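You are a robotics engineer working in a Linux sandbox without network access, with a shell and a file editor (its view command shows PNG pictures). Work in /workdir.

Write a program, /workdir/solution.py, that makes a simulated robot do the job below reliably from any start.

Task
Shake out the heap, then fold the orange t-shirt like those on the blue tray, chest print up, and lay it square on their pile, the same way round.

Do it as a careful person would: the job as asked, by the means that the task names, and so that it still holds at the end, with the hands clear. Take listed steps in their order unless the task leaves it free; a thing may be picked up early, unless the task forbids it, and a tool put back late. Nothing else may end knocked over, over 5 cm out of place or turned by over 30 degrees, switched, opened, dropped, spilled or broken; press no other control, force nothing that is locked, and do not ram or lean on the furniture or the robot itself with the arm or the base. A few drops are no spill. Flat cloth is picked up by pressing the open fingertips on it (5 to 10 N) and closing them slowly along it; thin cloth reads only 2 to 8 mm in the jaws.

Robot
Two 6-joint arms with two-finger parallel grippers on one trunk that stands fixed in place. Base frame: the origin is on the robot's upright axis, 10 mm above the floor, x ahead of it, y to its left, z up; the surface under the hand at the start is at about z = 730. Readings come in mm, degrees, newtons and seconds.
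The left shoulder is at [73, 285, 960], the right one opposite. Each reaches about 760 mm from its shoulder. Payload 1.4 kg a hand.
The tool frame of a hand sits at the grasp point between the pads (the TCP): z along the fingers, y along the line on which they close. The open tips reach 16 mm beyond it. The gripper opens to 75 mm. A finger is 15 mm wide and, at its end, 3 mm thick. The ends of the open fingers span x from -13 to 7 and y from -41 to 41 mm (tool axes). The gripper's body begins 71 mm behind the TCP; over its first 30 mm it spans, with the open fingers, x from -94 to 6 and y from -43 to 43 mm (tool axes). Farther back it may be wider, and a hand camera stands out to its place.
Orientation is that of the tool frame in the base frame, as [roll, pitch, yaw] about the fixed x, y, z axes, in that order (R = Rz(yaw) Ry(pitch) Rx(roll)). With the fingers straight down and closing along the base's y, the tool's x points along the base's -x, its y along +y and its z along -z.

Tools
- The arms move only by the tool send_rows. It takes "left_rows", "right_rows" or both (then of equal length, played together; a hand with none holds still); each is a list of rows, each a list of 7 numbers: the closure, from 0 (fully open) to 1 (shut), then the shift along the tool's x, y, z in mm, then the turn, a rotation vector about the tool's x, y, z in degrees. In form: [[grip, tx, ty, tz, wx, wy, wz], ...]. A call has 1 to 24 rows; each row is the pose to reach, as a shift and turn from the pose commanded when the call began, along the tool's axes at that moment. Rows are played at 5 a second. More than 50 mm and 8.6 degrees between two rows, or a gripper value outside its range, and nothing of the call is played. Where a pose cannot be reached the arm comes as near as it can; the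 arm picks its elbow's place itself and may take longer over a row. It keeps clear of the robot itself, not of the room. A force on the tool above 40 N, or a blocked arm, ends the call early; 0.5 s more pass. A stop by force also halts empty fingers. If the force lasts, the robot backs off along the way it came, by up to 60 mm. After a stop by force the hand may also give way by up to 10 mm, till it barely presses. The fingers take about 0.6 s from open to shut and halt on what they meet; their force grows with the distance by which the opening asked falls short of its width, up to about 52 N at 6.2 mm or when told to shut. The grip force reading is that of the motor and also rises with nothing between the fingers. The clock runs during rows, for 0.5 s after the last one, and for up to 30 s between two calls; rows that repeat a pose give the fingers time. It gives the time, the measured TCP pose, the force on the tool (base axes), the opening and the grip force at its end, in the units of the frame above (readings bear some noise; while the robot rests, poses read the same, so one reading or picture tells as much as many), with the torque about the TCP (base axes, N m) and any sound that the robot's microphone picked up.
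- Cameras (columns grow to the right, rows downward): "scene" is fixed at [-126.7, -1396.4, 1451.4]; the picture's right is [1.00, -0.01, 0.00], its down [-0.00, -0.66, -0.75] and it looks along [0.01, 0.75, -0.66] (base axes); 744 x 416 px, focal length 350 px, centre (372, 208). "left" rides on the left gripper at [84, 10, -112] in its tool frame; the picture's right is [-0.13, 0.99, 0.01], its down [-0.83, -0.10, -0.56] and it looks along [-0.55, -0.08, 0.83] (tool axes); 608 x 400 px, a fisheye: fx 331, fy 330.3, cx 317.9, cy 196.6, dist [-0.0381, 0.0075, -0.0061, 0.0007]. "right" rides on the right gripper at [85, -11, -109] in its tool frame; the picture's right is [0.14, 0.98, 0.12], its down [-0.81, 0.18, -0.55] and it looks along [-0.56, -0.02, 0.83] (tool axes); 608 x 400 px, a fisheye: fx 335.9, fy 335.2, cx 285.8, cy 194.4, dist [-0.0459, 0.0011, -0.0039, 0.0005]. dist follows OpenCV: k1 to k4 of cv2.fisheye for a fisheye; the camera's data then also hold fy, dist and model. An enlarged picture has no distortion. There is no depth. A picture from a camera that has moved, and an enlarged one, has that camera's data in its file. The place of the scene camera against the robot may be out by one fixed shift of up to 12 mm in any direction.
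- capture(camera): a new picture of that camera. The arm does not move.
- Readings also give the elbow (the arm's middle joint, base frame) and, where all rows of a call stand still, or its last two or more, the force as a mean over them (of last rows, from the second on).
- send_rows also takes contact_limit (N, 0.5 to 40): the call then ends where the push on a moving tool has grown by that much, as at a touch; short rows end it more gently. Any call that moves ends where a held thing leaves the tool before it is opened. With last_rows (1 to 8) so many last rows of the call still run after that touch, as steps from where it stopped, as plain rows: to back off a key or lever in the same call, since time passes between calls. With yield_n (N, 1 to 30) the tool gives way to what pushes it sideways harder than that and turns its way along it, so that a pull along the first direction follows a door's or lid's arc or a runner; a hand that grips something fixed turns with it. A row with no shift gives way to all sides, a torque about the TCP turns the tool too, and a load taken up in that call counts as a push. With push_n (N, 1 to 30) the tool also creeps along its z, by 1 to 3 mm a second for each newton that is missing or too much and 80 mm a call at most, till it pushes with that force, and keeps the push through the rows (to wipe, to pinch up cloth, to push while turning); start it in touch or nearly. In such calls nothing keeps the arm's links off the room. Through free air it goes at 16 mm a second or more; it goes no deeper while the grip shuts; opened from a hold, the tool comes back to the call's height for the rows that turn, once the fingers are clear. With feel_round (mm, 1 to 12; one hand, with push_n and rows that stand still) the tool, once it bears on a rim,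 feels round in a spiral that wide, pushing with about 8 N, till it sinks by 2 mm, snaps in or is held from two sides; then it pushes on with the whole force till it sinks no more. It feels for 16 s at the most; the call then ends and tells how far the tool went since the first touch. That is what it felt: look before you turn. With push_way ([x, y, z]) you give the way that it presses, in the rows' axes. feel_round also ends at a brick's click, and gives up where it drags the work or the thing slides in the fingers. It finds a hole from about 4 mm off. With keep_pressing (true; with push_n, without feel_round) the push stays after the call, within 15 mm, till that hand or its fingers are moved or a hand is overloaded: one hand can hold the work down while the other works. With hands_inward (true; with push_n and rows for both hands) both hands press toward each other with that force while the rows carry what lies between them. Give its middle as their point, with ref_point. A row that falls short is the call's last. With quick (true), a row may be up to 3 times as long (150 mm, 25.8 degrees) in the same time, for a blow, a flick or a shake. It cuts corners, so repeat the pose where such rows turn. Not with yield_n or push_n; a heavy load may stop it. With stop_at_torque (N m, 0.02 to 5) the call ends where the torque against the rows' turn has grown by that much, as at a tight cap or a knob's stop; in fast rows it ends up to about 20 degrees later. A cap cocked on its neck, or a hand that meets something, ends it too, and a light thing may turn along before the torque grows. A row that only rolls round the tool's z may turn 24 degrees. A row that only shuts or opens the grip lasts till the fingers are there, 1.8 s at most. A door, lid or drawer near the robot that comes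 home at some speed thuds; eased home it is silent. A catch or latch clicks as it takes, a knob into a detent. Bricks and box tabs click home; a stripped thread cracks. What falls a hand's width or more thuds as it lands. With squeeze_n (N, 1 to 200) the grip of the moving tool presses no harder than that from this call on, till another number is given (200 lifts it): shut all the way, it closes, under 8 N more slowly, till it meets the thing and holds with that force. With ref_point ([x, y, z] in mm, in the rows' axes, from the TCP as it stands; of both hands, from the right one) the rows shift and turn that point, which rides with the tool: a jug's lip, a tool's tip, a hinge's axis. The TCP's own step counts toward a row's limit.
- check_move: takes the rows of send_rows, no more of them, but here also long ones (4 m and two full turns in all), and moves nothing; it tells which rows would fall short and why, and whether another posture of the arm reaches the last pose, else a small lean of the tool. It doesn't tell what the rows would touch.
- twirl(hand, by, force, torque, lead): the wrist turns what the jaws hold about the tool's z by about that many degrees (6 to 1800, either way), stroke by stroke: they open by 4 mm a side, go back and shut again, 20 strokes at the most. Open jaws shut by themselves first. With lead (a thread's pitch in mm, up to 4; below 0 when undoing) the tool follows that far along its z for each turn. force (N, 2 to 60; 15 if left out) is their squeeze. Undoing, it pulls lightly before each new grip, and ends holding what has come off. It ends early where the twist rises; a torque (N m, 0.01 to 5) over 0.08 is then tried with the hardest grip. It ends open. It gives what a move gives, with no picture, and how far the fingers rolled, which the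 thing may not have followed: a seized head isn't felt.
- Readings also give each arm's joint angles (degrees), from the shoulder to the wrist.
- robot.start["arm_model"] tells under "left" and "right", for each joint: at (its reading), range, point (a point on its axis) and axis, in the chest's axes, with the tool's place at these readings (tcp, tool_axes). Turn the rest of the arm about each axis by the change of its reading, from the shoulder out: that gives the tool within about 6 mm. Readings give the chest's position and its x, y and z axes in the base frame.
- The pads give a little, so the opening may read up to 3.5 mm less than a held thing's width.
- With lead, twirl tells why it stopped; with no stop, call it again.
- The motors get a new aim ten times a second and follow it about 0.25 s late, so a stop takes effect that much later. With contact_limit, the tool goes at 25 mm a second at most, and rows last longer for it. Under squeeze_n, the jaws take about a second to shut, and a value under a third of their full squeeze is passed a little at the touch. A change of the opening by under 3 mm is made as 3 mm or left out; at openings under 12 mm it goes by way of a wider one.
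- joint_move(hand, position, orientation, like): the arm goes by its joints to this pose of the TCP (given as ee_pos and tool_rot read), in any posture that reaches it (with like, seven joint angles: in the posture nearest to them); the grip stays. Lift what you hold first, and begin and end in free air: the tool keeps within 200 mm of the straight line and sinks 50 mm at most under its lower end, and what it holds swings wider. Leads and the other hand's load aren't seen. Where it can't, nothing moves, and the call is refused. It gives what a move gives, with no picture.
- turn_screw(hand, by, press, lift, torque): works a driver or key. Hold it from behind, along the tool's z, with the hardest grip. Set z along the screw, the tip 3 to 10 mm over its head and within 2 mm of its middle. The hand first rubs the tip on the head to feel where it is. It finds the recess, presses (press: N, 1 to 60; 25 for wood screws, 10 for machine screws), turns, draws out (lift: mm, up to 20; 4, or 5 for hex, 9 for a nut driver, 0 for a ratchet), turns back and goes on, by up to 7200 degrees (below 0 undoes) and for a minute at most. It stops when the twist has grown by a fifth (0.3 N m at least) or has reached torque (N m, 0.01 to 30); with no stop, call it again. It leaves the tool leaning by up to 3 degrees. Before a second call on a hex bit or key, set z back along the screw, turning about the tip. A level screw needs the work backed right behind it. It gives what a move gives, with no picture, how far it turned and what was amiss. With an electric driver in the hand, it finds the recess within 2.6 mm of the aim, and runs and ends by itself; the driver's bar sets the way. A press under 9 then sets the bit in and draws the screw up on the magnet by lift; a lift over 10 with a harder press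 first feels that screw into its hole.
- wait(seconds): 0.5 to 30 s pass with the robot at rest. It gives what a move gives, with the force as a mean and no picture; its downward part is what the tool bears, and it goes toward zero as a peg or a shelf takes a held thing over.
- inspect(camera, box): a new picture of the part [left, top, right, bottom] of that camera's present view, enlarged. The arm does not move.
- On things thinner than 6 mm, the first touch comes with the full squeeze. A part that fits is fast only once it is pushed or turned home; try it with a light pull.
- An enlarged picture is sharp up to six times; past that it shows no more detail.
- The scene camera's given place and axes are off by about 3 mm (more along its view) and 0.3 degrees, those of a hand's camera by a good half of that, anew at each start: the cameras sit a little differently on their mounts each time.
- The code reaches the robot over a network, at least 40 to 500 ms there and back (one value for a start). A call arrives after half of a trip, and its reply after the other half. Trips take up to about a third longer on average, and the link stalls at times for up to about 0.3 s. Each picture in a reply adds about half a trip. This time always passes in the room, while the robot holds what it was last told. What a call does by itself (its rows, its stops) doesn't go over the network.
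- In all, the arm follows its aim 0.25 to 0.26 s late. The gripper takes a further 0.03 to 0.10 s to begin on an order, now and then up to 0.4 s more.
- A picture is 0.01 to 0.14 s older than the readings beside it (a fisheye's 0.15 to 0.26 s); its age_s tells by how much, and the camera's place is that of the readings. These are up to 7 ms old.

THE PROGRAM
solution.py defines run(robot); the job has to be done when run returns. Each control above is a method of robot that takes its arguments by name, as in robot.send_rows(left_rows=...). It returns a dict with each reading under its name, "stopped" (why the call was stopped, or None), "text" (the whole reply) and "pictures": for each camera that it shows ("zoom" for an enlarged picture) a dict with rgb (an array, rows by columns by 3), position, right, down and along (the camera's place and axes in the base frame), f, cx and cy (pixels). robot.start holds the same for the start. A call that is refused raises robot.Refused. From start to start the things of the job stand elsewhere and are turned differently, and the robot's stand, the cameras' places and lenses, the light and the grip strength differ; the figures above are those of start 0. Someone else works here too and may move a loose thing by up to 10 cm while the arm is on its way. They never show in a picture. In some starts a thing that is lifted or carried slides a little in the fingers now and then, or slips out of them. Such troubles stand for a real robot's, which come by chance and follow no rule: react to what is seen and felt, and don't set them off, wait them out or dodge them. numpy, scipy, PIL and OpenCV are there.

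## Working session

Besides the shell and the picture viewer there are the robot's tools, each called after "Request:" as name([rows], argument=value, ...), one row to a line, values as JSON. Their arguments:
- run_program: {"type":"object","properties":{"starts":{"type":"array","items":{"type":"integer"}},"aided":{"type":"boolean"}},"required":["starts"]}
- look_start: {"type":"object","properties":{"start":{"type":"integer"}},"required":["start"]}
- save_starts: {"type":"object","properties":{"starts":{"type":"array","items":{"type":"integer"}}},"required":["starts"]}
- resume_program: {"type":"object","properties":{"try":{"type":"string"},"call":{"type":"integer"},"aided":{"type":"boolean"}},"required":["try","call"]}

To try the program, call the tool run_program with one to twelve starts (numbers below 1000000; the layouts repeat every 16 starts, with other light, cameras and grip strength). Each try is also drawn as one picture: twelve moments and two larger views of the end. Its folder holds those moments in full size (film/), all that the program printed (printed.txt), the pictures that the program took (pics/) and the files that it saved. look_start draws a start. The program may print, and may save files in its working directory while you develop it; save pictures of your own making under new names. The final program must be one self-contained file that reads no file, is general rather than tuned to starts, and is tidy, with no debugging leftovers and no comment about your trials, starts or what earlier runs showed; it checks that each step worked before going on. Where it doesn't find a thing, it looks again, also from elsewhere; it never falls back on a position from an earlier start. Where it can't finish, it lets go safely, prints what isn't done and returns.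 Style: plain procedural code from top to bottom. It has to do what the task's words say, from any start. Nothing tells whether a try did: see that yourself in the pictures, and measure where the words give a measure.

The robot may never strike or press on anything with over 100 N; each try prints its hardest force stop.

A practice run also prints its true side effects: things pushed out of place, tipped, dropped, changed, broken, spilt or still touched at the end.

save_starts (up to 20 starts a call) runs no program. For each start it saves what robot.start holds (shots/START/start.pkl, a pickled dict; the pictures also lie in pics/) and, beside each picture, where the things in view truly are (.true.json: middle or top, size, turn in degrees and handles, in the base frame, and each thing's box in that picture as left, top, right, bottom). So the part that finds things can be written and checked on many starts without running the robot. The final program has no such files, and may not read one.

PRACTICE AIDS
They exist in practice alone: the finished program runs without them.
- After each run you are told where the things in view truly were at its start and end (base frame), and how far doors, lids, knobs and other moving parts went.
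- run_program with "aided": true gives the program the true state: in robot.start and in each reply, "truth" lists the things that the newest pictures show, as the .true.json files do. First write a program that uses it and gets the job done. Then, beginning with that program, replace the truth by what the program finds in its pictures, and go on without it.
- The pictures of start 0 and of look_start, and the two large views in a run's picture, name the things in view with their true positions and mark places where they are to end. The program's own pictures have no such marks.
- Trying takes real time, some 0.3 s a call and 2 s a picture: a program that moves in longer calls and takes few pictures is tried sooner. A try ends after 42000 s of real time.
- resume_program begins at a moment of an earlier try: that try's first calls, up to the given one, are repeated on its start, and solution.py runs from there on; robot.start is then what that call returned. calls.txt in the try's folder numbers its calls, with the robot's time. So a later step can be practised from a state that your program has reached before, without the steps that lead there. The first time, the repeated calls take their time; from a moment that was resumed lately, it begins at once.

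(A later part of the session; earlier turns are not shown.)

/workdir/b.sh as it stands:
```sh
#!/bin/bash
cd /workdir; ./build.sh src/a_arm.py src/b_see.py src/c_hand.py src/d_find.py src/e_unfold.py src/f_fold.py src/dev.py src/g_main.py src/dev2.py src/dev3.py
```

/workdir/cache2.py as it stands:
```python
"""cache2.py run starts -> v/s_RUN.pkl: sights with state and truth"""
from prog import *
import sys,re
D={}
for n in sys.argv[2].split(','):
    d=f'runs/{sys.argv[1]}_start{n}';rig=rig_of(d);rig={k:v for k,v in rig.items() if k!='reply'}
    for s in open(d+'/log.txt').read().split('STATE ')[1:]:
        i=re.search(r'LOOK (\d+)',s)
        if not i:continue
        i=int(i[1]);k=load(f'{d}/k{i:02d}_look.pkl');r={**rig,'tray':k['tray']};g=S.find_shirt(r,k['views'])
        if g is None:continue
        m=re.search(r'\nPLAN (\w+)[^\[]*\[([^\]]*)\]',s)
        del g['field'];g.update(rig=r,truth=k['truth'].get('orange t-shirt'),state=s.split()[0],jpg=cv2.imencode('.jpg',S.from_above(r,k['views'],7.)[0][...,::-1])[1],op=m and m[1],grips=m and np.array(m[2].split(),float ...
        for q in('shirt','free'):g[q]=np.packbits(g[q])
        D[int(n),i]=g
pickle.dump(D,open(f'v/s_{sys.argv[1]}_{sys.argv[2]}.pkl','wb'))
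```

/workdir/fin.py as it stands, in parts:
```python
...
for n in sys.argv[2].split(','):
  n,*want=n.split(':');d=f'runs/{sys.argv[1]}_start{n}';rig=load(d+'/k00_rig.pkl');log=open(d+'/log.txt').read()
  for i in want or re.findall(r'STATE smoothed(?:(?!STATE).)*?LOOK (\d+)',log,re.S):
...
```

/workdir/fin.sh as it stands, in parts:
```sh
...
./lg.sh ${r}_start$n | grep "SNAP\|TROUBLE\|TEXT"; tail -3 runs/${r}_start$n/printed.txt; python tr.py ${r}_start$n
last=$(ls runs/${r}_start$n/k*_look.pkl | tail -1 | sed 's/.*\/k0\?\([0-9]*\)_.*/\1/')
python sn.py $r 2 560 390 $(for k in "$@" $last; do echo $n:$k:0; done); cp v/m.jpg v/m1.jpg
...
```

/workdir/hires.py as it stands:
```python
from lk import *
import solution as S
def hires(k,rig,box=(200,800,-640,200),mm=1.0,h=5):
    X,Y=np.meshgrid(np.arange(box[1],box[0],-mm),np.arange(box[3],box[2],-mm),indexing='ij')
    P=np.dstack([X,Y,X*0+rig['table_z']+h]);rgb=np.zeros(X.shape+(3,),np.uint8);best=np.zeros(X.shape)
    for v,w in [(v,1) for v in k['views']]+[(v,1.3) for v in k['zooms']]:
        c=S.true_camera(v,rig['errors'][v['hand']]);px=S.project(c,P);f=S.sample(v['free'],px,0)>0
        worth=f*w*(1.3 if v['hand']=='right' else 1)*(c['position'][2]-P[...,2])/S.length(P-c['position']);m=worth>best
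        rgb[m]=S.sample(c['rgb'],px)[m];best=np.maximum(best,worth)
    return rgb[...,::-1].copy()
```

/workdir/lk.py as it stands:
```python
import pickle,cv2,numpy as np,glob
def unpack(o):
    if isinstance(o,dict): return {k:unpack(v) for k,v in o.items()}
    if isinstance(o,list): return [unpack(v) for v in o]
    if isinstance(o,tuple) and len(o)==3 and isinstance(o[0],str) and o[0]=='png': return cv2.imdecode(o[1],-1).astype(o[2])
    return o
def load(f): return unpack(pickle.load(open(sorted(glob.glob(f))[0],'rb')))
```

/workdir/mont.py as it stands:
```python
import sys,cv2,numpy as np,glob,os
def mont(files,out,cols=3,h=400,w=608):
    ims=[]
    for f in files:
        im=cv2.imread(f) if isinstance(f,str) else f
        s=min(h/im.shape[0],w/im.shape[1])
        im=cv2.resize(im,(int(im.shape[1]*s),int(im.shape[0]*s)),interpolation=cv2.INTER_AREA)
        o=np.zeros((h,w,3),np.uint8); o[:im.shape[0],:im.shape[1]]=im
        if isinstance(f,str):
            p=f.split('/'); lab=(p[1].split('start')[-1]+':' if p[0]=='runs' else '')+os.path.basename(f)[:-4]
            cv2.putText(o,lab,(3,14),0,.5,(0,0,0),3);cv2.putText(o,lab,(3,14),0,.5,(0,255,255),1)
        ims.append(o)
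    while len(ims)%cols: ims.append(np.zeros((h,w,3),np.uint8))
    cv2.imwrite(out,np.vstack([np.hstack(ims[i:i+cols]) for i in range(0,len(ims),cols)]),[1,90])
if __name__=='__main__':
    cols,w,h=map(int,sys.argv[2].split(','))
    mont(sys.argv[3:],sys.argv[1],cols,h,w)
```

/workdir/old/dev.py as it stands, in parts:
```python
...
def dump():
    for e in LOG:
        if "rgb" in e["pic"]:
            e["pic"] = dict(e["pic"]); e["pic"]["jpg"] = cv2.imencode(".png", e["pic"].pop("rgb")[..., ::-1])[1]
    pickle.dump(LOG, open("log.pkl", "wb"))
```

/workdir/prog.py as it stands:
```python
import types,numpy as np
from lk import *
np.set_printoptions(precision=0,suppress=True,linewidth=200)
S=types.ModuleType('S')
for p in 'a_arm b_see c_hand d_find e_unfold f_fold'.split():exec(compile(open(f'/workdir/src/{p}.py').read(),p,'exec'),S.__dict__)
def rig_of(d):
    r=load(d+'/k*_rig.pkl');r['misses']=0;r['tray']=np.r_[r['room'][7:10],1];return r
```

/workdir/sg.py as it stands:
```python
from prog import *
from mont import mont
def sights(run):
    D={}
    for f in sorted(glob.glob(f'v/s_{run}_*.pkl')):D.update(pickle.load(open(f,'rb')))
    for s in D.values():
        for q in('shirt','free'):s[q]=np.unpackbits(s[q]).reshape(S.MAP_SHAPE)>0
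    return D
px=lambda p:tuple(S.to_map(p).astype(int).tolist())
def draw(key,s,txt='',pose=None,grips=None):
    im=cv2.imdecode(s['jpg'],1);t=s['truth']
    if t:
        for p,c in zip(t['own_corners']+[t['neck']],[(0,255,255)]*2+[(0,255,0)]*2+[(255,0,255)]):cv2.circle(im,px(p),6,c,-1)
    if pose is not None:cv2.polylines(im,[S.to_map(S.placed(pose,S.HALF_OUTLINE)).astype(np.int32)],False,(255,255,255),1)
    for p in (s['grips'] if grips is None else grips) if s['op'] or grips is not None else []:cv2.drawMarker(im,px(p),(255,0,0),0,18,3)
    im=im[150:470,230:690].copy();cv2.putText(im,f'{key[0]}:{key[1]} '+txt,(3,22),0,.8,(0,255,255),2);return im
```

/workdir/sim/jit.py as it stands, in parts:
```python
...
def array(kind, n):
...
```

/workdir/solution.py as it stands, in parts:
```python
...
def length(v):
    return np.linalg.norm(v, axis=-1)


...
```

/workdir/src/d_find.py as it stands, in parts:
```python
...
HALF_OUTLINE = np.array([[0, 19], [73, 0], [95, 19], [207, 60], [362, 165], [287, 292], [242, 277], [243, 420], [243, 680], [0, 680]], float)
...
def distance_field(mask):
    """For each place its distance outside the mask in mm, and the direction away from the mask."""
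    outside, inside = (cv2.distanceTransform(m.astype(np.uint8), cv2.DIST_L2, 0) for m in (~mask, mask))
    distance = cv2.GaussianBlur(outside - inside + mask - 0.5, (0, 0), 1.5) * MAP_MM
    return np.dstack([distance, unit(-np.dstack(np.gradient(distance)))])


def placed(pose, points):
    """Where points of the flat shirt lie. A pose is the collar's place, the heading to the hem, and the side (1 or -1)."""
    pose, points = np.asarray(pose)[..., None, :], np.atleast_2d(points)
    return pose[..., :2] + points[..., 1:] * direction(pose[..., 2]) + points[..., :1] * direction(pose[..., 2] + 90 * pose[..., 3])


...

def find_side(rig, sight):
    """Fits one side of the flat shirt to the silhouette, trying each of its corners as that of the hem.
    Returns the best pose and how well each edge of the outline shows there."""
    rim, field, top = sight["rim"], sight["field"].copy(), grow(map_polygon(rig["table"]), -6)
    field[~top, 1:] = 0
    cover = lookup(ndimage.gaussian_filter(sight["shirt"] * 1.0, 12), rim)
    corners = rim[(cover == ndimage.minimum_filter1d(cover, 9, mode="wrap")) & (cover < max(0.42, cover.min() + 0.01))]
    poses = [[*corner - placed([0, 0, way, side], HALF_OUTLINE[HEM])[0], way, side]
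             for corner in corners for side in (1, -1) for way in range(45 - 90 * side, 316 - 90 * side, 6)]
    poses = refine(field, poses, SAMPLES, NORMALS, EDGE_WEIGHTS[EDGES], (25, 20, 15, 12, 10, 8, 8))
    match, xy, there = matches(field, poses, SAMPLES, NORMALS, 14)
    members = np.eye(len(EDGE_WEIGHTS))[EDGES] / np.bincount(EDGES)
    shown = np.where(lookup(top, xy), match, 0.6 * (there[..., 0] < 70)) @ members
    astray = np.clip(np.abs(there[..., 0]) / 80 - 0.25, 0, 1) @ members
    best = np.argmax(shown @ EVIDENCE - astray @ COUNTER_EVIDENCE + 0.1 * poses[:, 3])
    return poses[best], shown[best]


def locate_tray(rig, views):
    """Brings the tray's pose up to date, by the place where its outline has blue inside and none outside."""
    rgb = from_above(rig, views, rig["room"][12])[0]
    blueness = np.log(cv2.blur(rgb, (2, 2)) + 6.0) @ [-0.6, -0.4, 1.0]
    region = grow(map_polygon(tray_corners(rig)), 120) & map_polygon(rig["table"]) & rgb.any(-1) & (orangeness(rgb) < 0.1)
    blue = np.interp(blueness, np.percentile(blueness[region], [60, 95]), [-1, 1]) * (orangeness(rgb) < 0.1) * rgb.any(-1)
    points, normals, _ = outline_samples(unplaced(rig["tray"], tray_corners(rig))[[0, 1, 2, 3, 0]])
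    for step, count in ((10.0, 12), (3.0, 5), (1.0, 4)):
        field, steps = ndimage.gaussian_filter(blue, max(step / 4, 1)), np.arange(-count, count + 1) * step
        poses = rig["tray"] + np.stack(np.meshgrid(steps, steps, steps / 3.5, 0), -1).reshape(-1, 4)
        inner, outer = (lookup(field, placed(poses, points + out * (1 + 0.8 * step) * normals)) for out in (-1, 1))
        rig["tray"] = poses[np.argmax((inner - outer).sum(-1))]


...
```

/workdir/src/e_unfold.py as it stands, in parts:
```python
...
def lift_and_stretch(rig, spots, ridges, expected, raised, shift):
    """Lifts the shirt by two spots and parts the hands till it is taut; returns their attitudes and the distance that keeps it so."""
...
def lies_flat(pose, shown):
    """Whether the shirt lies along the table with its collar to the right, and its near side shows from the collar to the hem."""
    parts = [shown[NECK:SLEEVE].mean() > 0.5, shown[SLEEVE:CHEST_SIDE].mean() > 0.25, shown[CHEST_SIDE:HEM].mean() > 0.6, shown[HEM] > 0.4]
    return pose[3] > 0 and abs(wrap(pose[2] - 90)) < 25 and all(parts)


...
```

View /workdir/v/m.jpg

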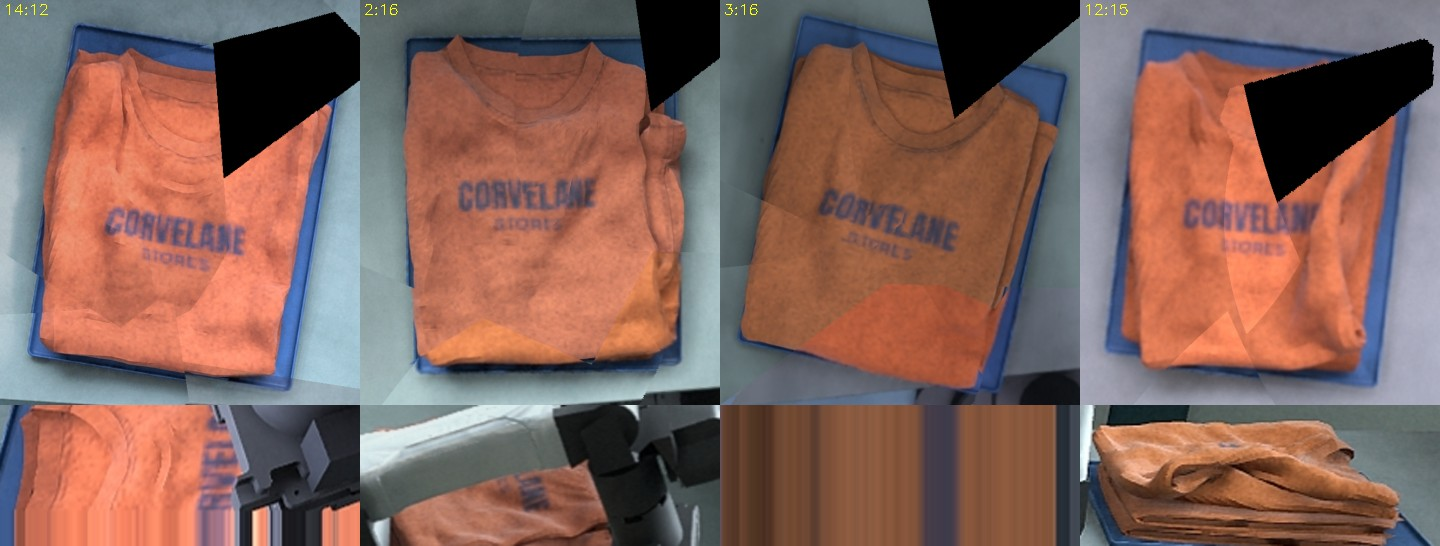

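```bash
cd /workdir && cat > gs.py <<'E'
import re,glob,sys,numpy as np
np.set_printoptions(precision=1,suppress=True,linewidth=200)
R=[]
for f in sorted(sum((glob.glob(f'runs/{r}_start*/log.txt') for r in sys.argv[1:]),[])):
    log=open(f).read()
    for m in re.finditer(r'PLAN lift_and_stretch[^\n]*\n((?:\[.*\n|    TEXT.*\n|SNAP.*\n)+)',log):
        L=[l for l in m[1].splitlines() if l[0]=='[']
        g=[np.array(re.findall(r'g([\d.]+)/([\d.]+)',l),float) for l in L];F=[np.array([x.split() for x in re.findall(r'F\[([^\]]*)\]',l)],float) for l in L]
        P=[np.array([x.split() for x in re.findall(r'[lr]: \[([^\]]*)\]',l)],float) for l in L]
        i=[k for k in range(len(L)) if g[k][:,0].max()<20 and g[k][:,0].min()>.5]
        if not i or i[0]+1>=len(L):continue
        i=i[0];slip='left the tool' in L[-1]
        R.append([int(f.split('start')[1].split('/')[0]),float(re.search(r'\+([\d.]+)',L[i])[1]),*g[i].ravel(),*g[-1-slip].ravel(),len(L)-i-1,(F[-1-slip][1,1]-F[-1-slip][0,1])/2,np.linalg.norm((P[-1][0]-P[-1][1])[:2]),slip])
R=np.array(R);print(len(R));print(R[R[:,-1]>0])
ok=R[R[:,-1]==0]
for name,c in dict(dur=1,fl=7,fr=9,calls=10,tension=11).items():print(name,np.percentile(ok[:,c],[0,10,25,50,75,90,100]))
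print(ok[ok[:,10]>1][:40])
E
python gs.py 026 027; python gs.py 012 | head -8
```

```text
143
[[  8.    8.2   6.4   8.6   2.3  50.3   6.1   6.6   2.3  50.4   2.    2.2 847.9   1. ]
 [  1.    8.    4.6   7.6   4.2  12.8   4.2   6.    4.   11.6   2.    3.  752.1   1. ]
 [ 12.    8.2   5.9   9.4   6.3  21.3   5.9   9.4   6.3  21.3   1.   -0.7 767.9   1. ]
 [  3.    8.1   6.5  10.    4.9  11.3   6.2   7.5   4.4   9.    2.    1.9 825.9   1. ]
 [  6.    8.4   4.5  10.    5.2   8.    3.8   7.3   3.1  57.8   2.    5.5 836.1   1. ]
 [  7.    8.2   3.7   9.1   4.1  14.5   3.7   8.    3.7  13.1   2.    4.5 757.5   1. ]]
dur [3.2 4.  8.  8.1 8.2 8.4 8.5]
fl [ 5.7  9.3 14.3 52.2 55.7 57.9 60.1]
fr [ 5.3  8.9 12.  30.3 54.  57.2 60. ]
calls [1. 1. 1. 1. 2. 2. 3.]
tension [ 1.9  4.2  5.1  6.4  7.9  9.2 12.4]
[[  0.    8.    2.6  52.    4.1  19.5   2.6  51.7   4.1  18.2   2.    8.  716.2   0. ]
 [  0.    8.1   4.4  10.2   4.1  51.8   4.4   9.4   4.1  51.9   2.    8.8 795.8   0. ]
 [  0.    8.    5.2   8.3   4.1   9.    4.4   6.2   4.1   8.7   2.    7.6 684.4   0. ]
 [  0.    8.1   3.7  51.7   3.3  15.4   3.3  51.5   3.   14.6   2.    5.9 815.9   0. ]
 [  0.    8.1   3.   51.8   4.1   8.4   3.   51.8   4.1   8.2   2.    5.1 817.    0. ]
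 [  0.    3.3   3.3  51.8   3.3  52.3   3.3  52.    3.3  51.9   2.    9.1 664.1   0. ]
 [  0.    8.1   5.2   5.6   3.7  15.4   3.   51.6   3.7  15.1   2.   11.1 675.5   0. ]
 [ 10.    8.    4.6   6.    3.4  41.8   2.7  52.9   3.2  41.3   2.    8.4 783.6   0. ]
 [ 10.    3.8   3.2  53.5   3.6  53.1   3.2  53.1   3.2  53.2   2.    7.7 801.2   0. ]
 [ 10.    8.    5.3  11.5   4.2  15.6   5.3  10.2   4.2  16.2   2.    6.1 784.2   0. ]
 [ 10.    8.    5.4  10.1   4.1  14.2   4.8   6.3   4.1  13.8   2.    7.2 767.2   0. ]
 [ 10.    8.    3.6  53.1   3.9  17.    3.6  53.6   3.7  16.3   2.   10.1 656.1   0. ]
 [ 11.    8.3   2.4  56.9   5.1  13.1   2.4  57.5   4.6  10.4   2.    5.7 783.4   0. ]
 [ 11.    8.3   1.6  57.    6.2  11.6   1.6  57.4   3.   57.    3.    7.1 806.7   0. ]
 [ 11.    8.3   3.   56.5   3.8  15.1   3.   56.9   3.8  14.4   2.    8.8 780.8   0. ]
 [ 11.    8.4   6.2  13.7   4.9  57.    3.   57.1   4.6  57.5   2.   10.2 752.8   0. ]
 [ 11.    8.3   4.9  12.7   4.6  57.    4.6  11.3   4.3  57.3   2.    7.6 799.9   0. ]
 [ 11.    8.4   3.8   6.7   3.   57.4   2.4  56.8   3.   57.2   2.    7.5 803.8   0. ]
 [ 11.    3.7   7.8  33.9   4.6  56.6   7.   29.3   4.3  57.    2.    9.4 760.1   0. ]
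 [  7.    4.    4.4  57.7   3.3  58.1   4.4  58.3   3.3  57.9   2.    7.9 803.2   0. ]
 [  7.    8.2   4.1  21.1   2.2  58.1   3.7  20.8   2.2  57.6   2.    7.2 805.1   0. ]
 [  7.    8.2   4.4  58.4   3.7  20.8   4.1  58.3   3.7  21.6   2.    5.7 813.2   0. ]
 [  7.    8.2   4.1   9.2   4.8  57.9   4.1   8.1   4.4  57.3   2.    6.  805.5   0. ]
 [  8.    8.2   3.8  19.6   5.2  49.5   3.5  17.4   4.9  50.1   2.    6.  795.3   0. ]
 [  8.    4.    4.6  50.    7.5  33.7   4.3  50.3   7.   31.5   2.    5.4 762.9   0. ]
 [  9.    8.3   4.    7.9   4.7  13.    2.5  55.7   4.3  11.5   2.    4.8 789.3   0. ]
 [  9.    8.5   2.5  56.4   8.6   6.4   2.2  55.3   4.3  42.5   2.   10.3 796.1   0. ]
 [  9.    8.2   4.3  55.9   4.3  11.5   4.   55.7   4.3  10.1   2.   11.1 786.2   0. ]
 [  0.    3.8   4.8  52.4   3.3  51.7   4.4  52.5   3.3  52.4   2.    5.6 733.3   0. ]
 [  0.    8.1   4.8  12.7   3.   11.7   4.4   9.7   2.6   9.9   2.    6.5 700.1   0. ]
 [  0.    8.1   5.2  14.2   5.2   8.7   4.1   9.5   4.8   8.7   2.    8.  693.4   0. ]
 [  0.    8.    4.8  14.    5.2  10.9   4.1   9.5   5.2   9.4   2.    4.7 815.    0. ]
 [  1.    8.    6.3   9.    2.1  53.3   3.6  52.7   2.1  53.    2.    7.9 747.7   0. ]
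 [  1.    8.    4.8  12.4   3.6  53.1   4.4  10.    3.4  53.4   2.    7.8 804.1   0. ]
 [  1.    8.1   1.3  52.8   4.6   6.7   0.4  52.4   3.1  53.1   2.    8.3 671.7   0. ]
 [ 10.    8.    5.4  32.4   4.2  15.6   4.6  53.2   4.1  15.2   2.    9.3 691.1   0. ]
 [ 10.    8.    3.7  14.2   2.7  53.    2.9   9.7   2.7  53.2   2.    6.8 673.4   0. ]
 [ 10.    7.9   2.2  53.4   3.7  10.1   2.   53.1   3.7   9.1   2.    8.2 688.4   0. ]
 [ 10.    8.    2.2  53.3   4.1  12.9   2.4  53.7   3.9  11.7   2.    8.8 673.6   0. ]
 [ 10.    8.1   3.6  53.1   6.    7.7   3.4  53.2   3.6  52.7   2.    6.4 795.4   0. ]]
66
[[  2.    7.7   8.3  10.8   5.3  14.1   8.3  10.8   5.3  14.1   1.   -0.2 756.7   1. ]]
dur [2.8 3.3 7.6 7.6 7.7 8.  8. ]
fl [ 5.7  8.3 12.3 36.  54.9 55.6 58.1]
fr [ 6.   8.5 12.5 19.5 54.6 57.8 58.3]
calls [1. 1. 1. 1. 2. 2. 3.]
tension [ 1.2  3.1  4.8  5.3  6.5  8.3 11.1]
[[  1.    2.8   3.1  53.    5.7  53.2   3.1  53.3   4.6  53.    2.    8.6 597.3   0. ]
```

```bash
cd /workdir && for s in 7 8 9 10 11 0; do grep -A2 -m1 "^PLAN shake_with_one" runs/026_start$s/log.txt | tail -n 1 | tr -s ' ' | cut -c1-150;  grep -A2 -m1 "^PLAN lift" runs/026_start$s/log.txt | tail -n 1 | tr -s ' ' | cut -c1-170; done; sed -n '46,50p;64,68p' runs/026_start8/calls.txt; grep -l "squeeze_n" runs/*/solution.py | head
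```

```text
[78.1 +8.2 w186/271] send_rows n13 Q r: [ 364.7 -401.2 758.3] F[-0.1 0.4 12.2] g7.0/30.7
[148.0 +8.2 w170/859] send_rows n13 Q l: [630.2 9.4 751.1] F[-0.5 1.3 6.7] g7.4/33.7 r: [ 356.4 -495.4 750.8] F[-0.7 0.3 8. ] g5.9/7.1
[63.5 +8.4 w126/192] send_rows n13 Q r: [ 574.7 -320.9 750.6] F[-1.3 1.1 6.2] g6.1/13.5
[98.2 +3.5 w39/432] send_rows n13 Q l: [592.8 164.2 748.2] F[ 0.7 -0.1 3.9] g4.9/49.8 r: [ 498.1 -450.6 748.6] F[0.3 0.7 6.5] g4.9/49.8
[65.5 +8.2 w161/229] send_rows n13 Q r: [ 366.6 -358.4 755.9] F[-0.2 1.1 11.5] g5.0/15.3
[134.8 +3.6 w45/679] send_rows n13 Q l: [608.1 64.7 757.3] F[ 1.8 -1.9 5.8] g6.8/35.2 r: [ 445.7 -430.4 750.5] F[-0.1 1.4 8.3] g2.9/55.6
[43.8 +3.9 w58/113] send_rows n13 Q r: [ 525.8 -271.4 770.8] F[ 0.9 -0.1 8.4] g4.1/53.0
[77.2 +8.0 w160/452] send_rows n13 Q l: [593.2 78.1 765.5] F[-2.2 1.1 7.3] g4.1/53.6 r: [ 350.4 -404.7 766.7] F[ 0.1 -0.5 7.7] g8.2/14.2
[63.5 +4.1 w72/140] send_rows n13 Q r: [ 436.5 -485. 757. ] F[-0.1 0.5 9.9] g3.8/57.0
[104.3 +8.3 w119/454] send_rows n13 Q l: [633.5 113.4 750.1] F[-1.1 0.4 5.8] g2.4/56.9 r: [ 475.7 -463.2 750.6] F[-1. 0.2 7.7] g5.1/13.1
[52.3 +8.0 w169/226] send_rows n13 Q r: [ 379.4 -199.7 754.9] F[ 0.1 -0.4 11.6] g5.2/6.2
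[86.5 +8.0 w116/504] send_rows n13 Q l: [632.5 155.1 747.9] F[-1.7 0.9 6.5] g2.6/52.0 r: [ 411.5 -338.7 748.8] F[ 0.7 -0.9 6.8] g4.1/19.5
46 55.1 s send_rows
47 63.5 s send_rows
48 69.1 s send_rows
49 73.0 s send_rows
50 76.9 s send_rows
64 98.2 s send_rows
65 100.7 s send_rows
66 106.6 s send_rows
67 109.4 s send_rows
68 111.4 s send_rows
```

```bash
cd /workdir && export OMP_NUM_THREADS=1 && (python cache2.py 027 12,13,14,15,0,7 & python cache2.py 027 9,10,1,2,3,6; wait) && cat > q3.py <<'E'
from sg import *
import sys
ims=[];D=sights(sys.argv[1])
for key,s in D.items():
    if s['state']!='spread':continue
    s['field']=S.distance_field(s['shirt']);pose,shown=S.find_side(s['rig'],s)
    if S.lies_flat(pose,shown):continue
    ims.append(draw(key,s,f"{shown@S.EVIDENCE:.1f} {pose[3]:.0f} {pose[2]:.0f}",pose))
print(len(ims));mont(ims,'v/m.jpg',9,146,210)
E
python q3.py 027
```

```text
52
```

View /workdir/v/m.jpg

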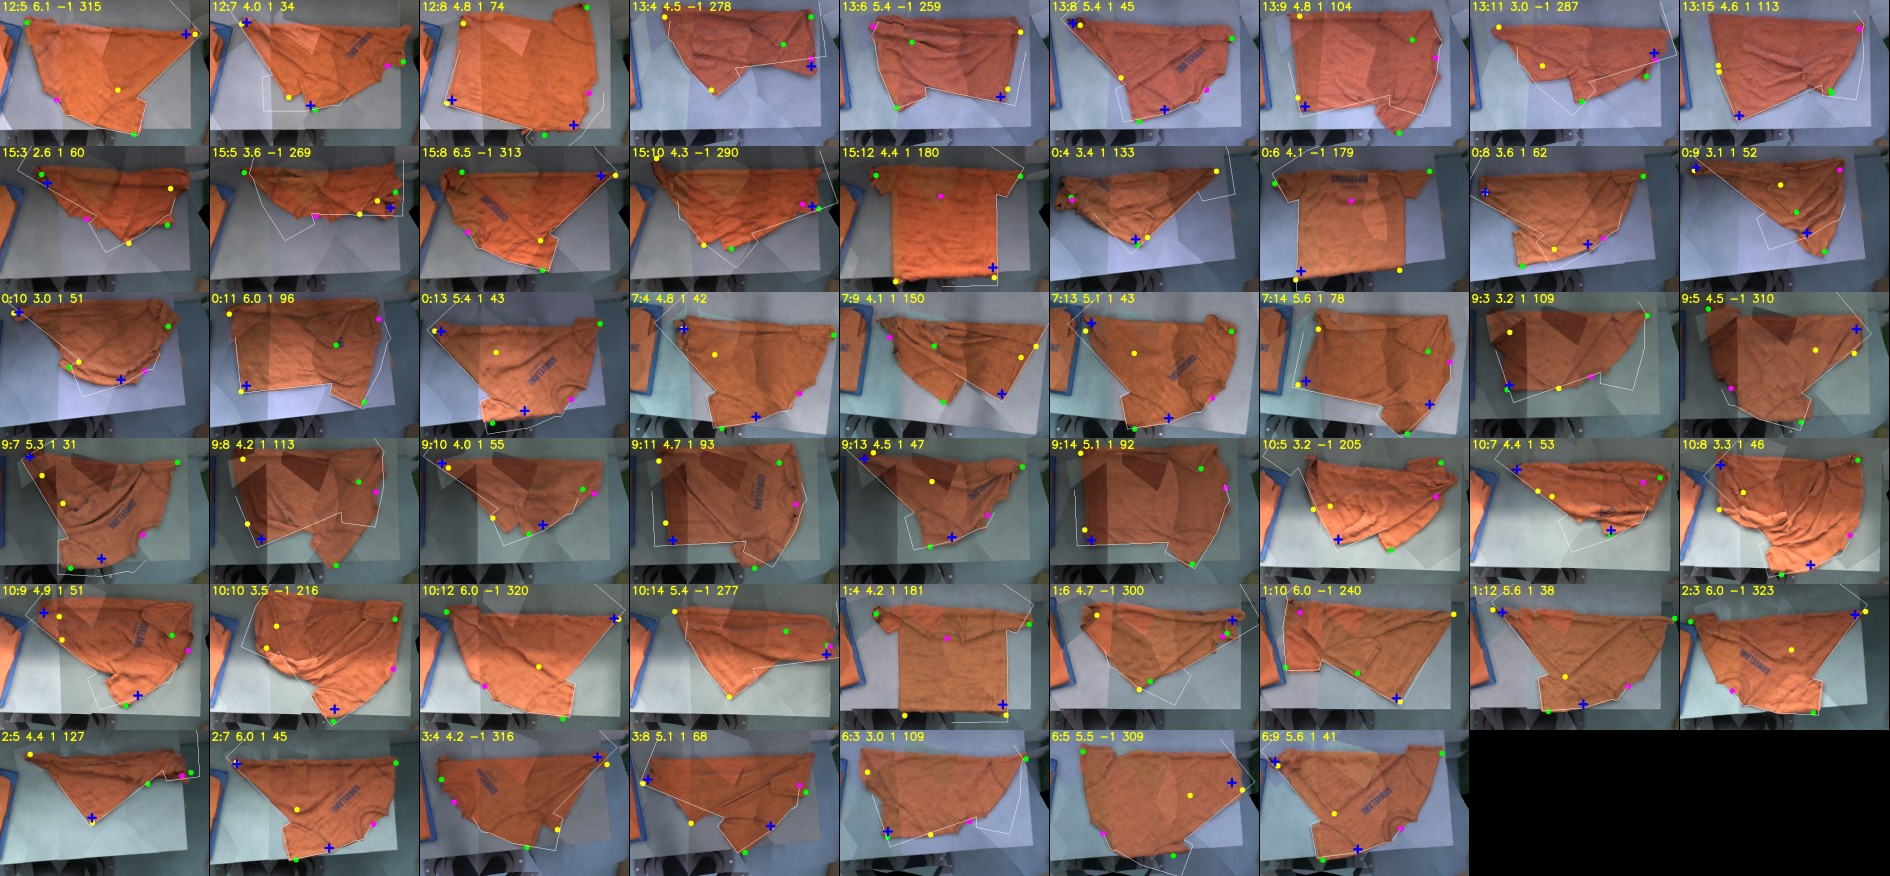

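```bash
cd /workdir && export OMP_NUM_THREADS=1 && for r in 013 014 015 016 017 018 019 020 021 022 023 024; do d=$(ls -d runs/${r}_start* | head -1); echo $d $(grep -A1 "^def lay_on_pile" $d/solution.py | tail -n 1 | cut -c8-120) "|" $(grep -c "PLAN lay_on_pile" $d/log.txt); done; cat > q2.py <<'E'
from sg import *
src=open('src/d_find.py').read();src=src[src.index('def find_side'):src.index('def locate_tray')]
src=src[:src.index('    best =')]+'    return poses, shown, astray\n';exec(src,S.__dict__)
R=[]
for run in('026','027'):
  for key,s in sights(run).items():
    if s['state']!='spread':continue
    s['field']=S.distance_field(s['shirt']);poses,shown,astray=S.find_side(s['rig'],s)
    beyond=S.placed(poses,S.HALF_OUTLINE[S.HEM]+[70,110])[:,0];c=s['rim'][S.length(beyond[:,None]-s['rim']).argmin(1)]
    good=S.length(c[:,None]-np.array(s['truth']['own_corners'])[:2,:2]).min(1)<75
    R.append((run,key,poses,shown,astray,good,s['shirt'].sum()*4e-6))
pickle.dump(R,open('v/cands.pkl','wb'))
for b in(.1,.2,.3,.4,.5,.7):print(b,np.mean([g[np.argmax(sh@S.EVIDENCE-a@S.COUNTER_EVIDENCE+b*p[:,3])] for _,_,p,sh,a,g,_ in R]).round(3),end='; ')
print()
for run,key,p,sh,a,g,area in sorted(R,key=lambda r:r[-1]):
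    i=np.argmax(sh@S.EVIDENCE-a@S.COUNTER_EVIDENCE+.3*p[:,3])
    if p[i,3]>0 and 70<p[i,2]<135:print(run[1:],'%d:%d'%key,'a%.3f s%.1f h%d'%(area,sh[i]@S.EVIDENCE,p[i,2]),'F'*int(S.lies_flat(p[i],sh[i])),end=' | ')
E
python q2.py
```

```text
runs/013_start1 | 0
runs/014_start1 | 0
runs/015_start4 Hangs the folded shirt by its shoulders, turns its front toward the robot and lays it on the pile, fold first.""" | 0
runs/016_start4 Hangs the folded shirt by its shoulders, turns its front toward the robot and lays it on the pile, fold first.""" | 1
runs/017_start4 Hangs the folded shirt by its shoulders, turns its front toward the robot and lays it on the pile, fold first.""" | 1
runs/018_start4 Hangs the folded shirt by its shoulders, turns its front toward the robot and lays it on the pile, fold first.""" | 1
runs/019_start4 Hangs the folded shirt by its fold, turns its front away from the robot and lays it on the pile, collar first.""" | 0
runs/020_start4 Hangs the folded shirt by its fold, turns its front away from the robot and lays it on the pile, collar first.""" | 1
runs/021_start4 Hangs the folded shirt by its fold, turns its front away from the robot and lays it on the pile, collar first.""" | 1
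runs/022_start4 Hangs the folded shirt by its fold, turns its front away from the robot and lays it on the pile, collar first.""" | 1
runs/023_start4 Hangs the folded shirt by its fold, turns its front away from the robot, swings it out and lays it on the pile, c | 1
runs/024_start4 Hangs the folded shirt by its fold, turns its front away from the robot, swings it out and lays it on the pile, c | 1
0.1 0.718; 0.2 0.701; 0.3 0.701; 0.4 0.709; 0.5 0.701; 0.7 0.684; 
27 2:5 a0.116 s4.4 h127  | 27 0:4 a0.137 s3.4 h132  | 27 13:11 a0.165 s3.0 h116  | 26 0:7 a0.170 s5.0 h122  | 26 10:3 a0.173 s4.2 h107  | 27 13:3 a0.174 s5.8 h74 F | 26 10:6 a0.179 s4.1 h129  | 27 9:3 a0.187 s3.2 h108  | 27 10:5 a0.187 s2.8 h106  | 26 7:30 a0.189 s3.8 h118  | 26 9:6 a0.196 s4.3 h107  | 27 6:3 a0.198 s3.0 h109  | 26 0:11 a0.204 s3.8 h74  | 26 9:4 a0.207 s4.3 h77  | 27 14:4 a0.208 s6.5 h101 F | 27 13:15 a0.214 s4.6 h113  | 26 0:8 a0.224 s5.1 h116  | 27 0:11 a0.247 s6.0 h95  | 27 9:8 a0.249 s4.2 h112  | 26 9:29 a0.251 s5.8 h98  | 27 7:14 a0.253 s5.6 h78  | 27 7:5 a0.263 s6.4 h79 F | 26 10:23 a0.274 s6.2 h86 F | 27 9:14 a0.274 s5.1 h92  | 27 9:11 a0.274 s4.7 h92  | 26 0:16 a0.275 s6.4 h88 F | 27 13:9 a0.276 s4.8 h103  | 27 6:10 a0.279 s6.6 h89 F | 27 0:14 a0.281 s6.4 h89 F | 27 3:9 a0.286 s6.2 h92 F | 27 12:9 a0.289 s7.0 h93 F | 27 2:8 a0.290 s6.3 h89 F | 26 11:22 a0.291 s6.5 h91 F | 26 8:11 a0.291 s6.6 h93 F | 27 6:11 a0.292 s7.0 h91 F | 27 12:8 a0.294 s4.8 h73  | 26 10:24 a0.295 s7.3 h92 F | 27 14:5 a0.295 s7.1 h90 F | 26 0:17 a0.296 s7.3 h93 F | 27 1:13 a0.296 s6.4 h93 F | 27 2:9 a0.299 s7.2 h90 F | 26 9:30 a0.300 s7.1 h90 F | 
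```

```bash
cd /workdir && export OMP_NUM_THREADS=1 && ls runs/016_start4 runs/017_start4 runs/018_start4 runs/024_start4 | grep "^k\|runs" | tr '\n' ' '; cat > q2.py <<'E'
from hires import *
from mont import mont
ims=[]
for r in('016','017','018','024'):
    d=f'runs/{r}_start4';f=sorted(glob.glob(d+'/k*_snap_lay*'))
    for g in f[-2:]:
        k=load(g);im=k['pics'][0]['rgb'][...,::-1].copy();cv2.putText(im,g[5:22],(3,25),0,.9,(0,255,255),2);ims.append(im)
    rig=load(d+'/k00_rig.pkl');k=load(sorted(glob.glob(d+'/k*_look.pkl'))[-1]);x,y=k['tray'][:2].round();im=hires(k,rig,(x-240,x+240,y-300,y+300),1,56);cv2.putText(im,r,(3,25),0,.9,(0,255,255),2);ims.append(im)
mont(ims,'v/m.jpg',4,290,420)
E
python q2.py
```

```text
runs/016_start4: k00_rig.pkl k01_look.pkl k02_look.pkl k03_look.pkl k04_look.pkl k05_look.pkl k06_look.pkl k07_look.pkl runs/017_start4: k00_rig.pkl k01_look.pkl k02_look.pkl k03_look.pkl k04_look.pkl k05_look.pkl k06_look.pkl k07_look.pkl runs/018_start4: k00_rig.pkl k01_look.pkl k02_look.pkl k03_look.pkl k04_look.pkl k05_snap_lay_on_pile.pkl k06_snap_lay_on_pile.pkl k07_snap_lay_on_pile.pkl k08_snap_lay_on_pile.pkl k09_snap_lay_on_pile.pkl k10_look.pkl k11_look.pkl k12_look.pkl runs/024_start4: k00_rig.pkl k01_snap_lay_on_pile.pkl k02_look.pkl 
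```

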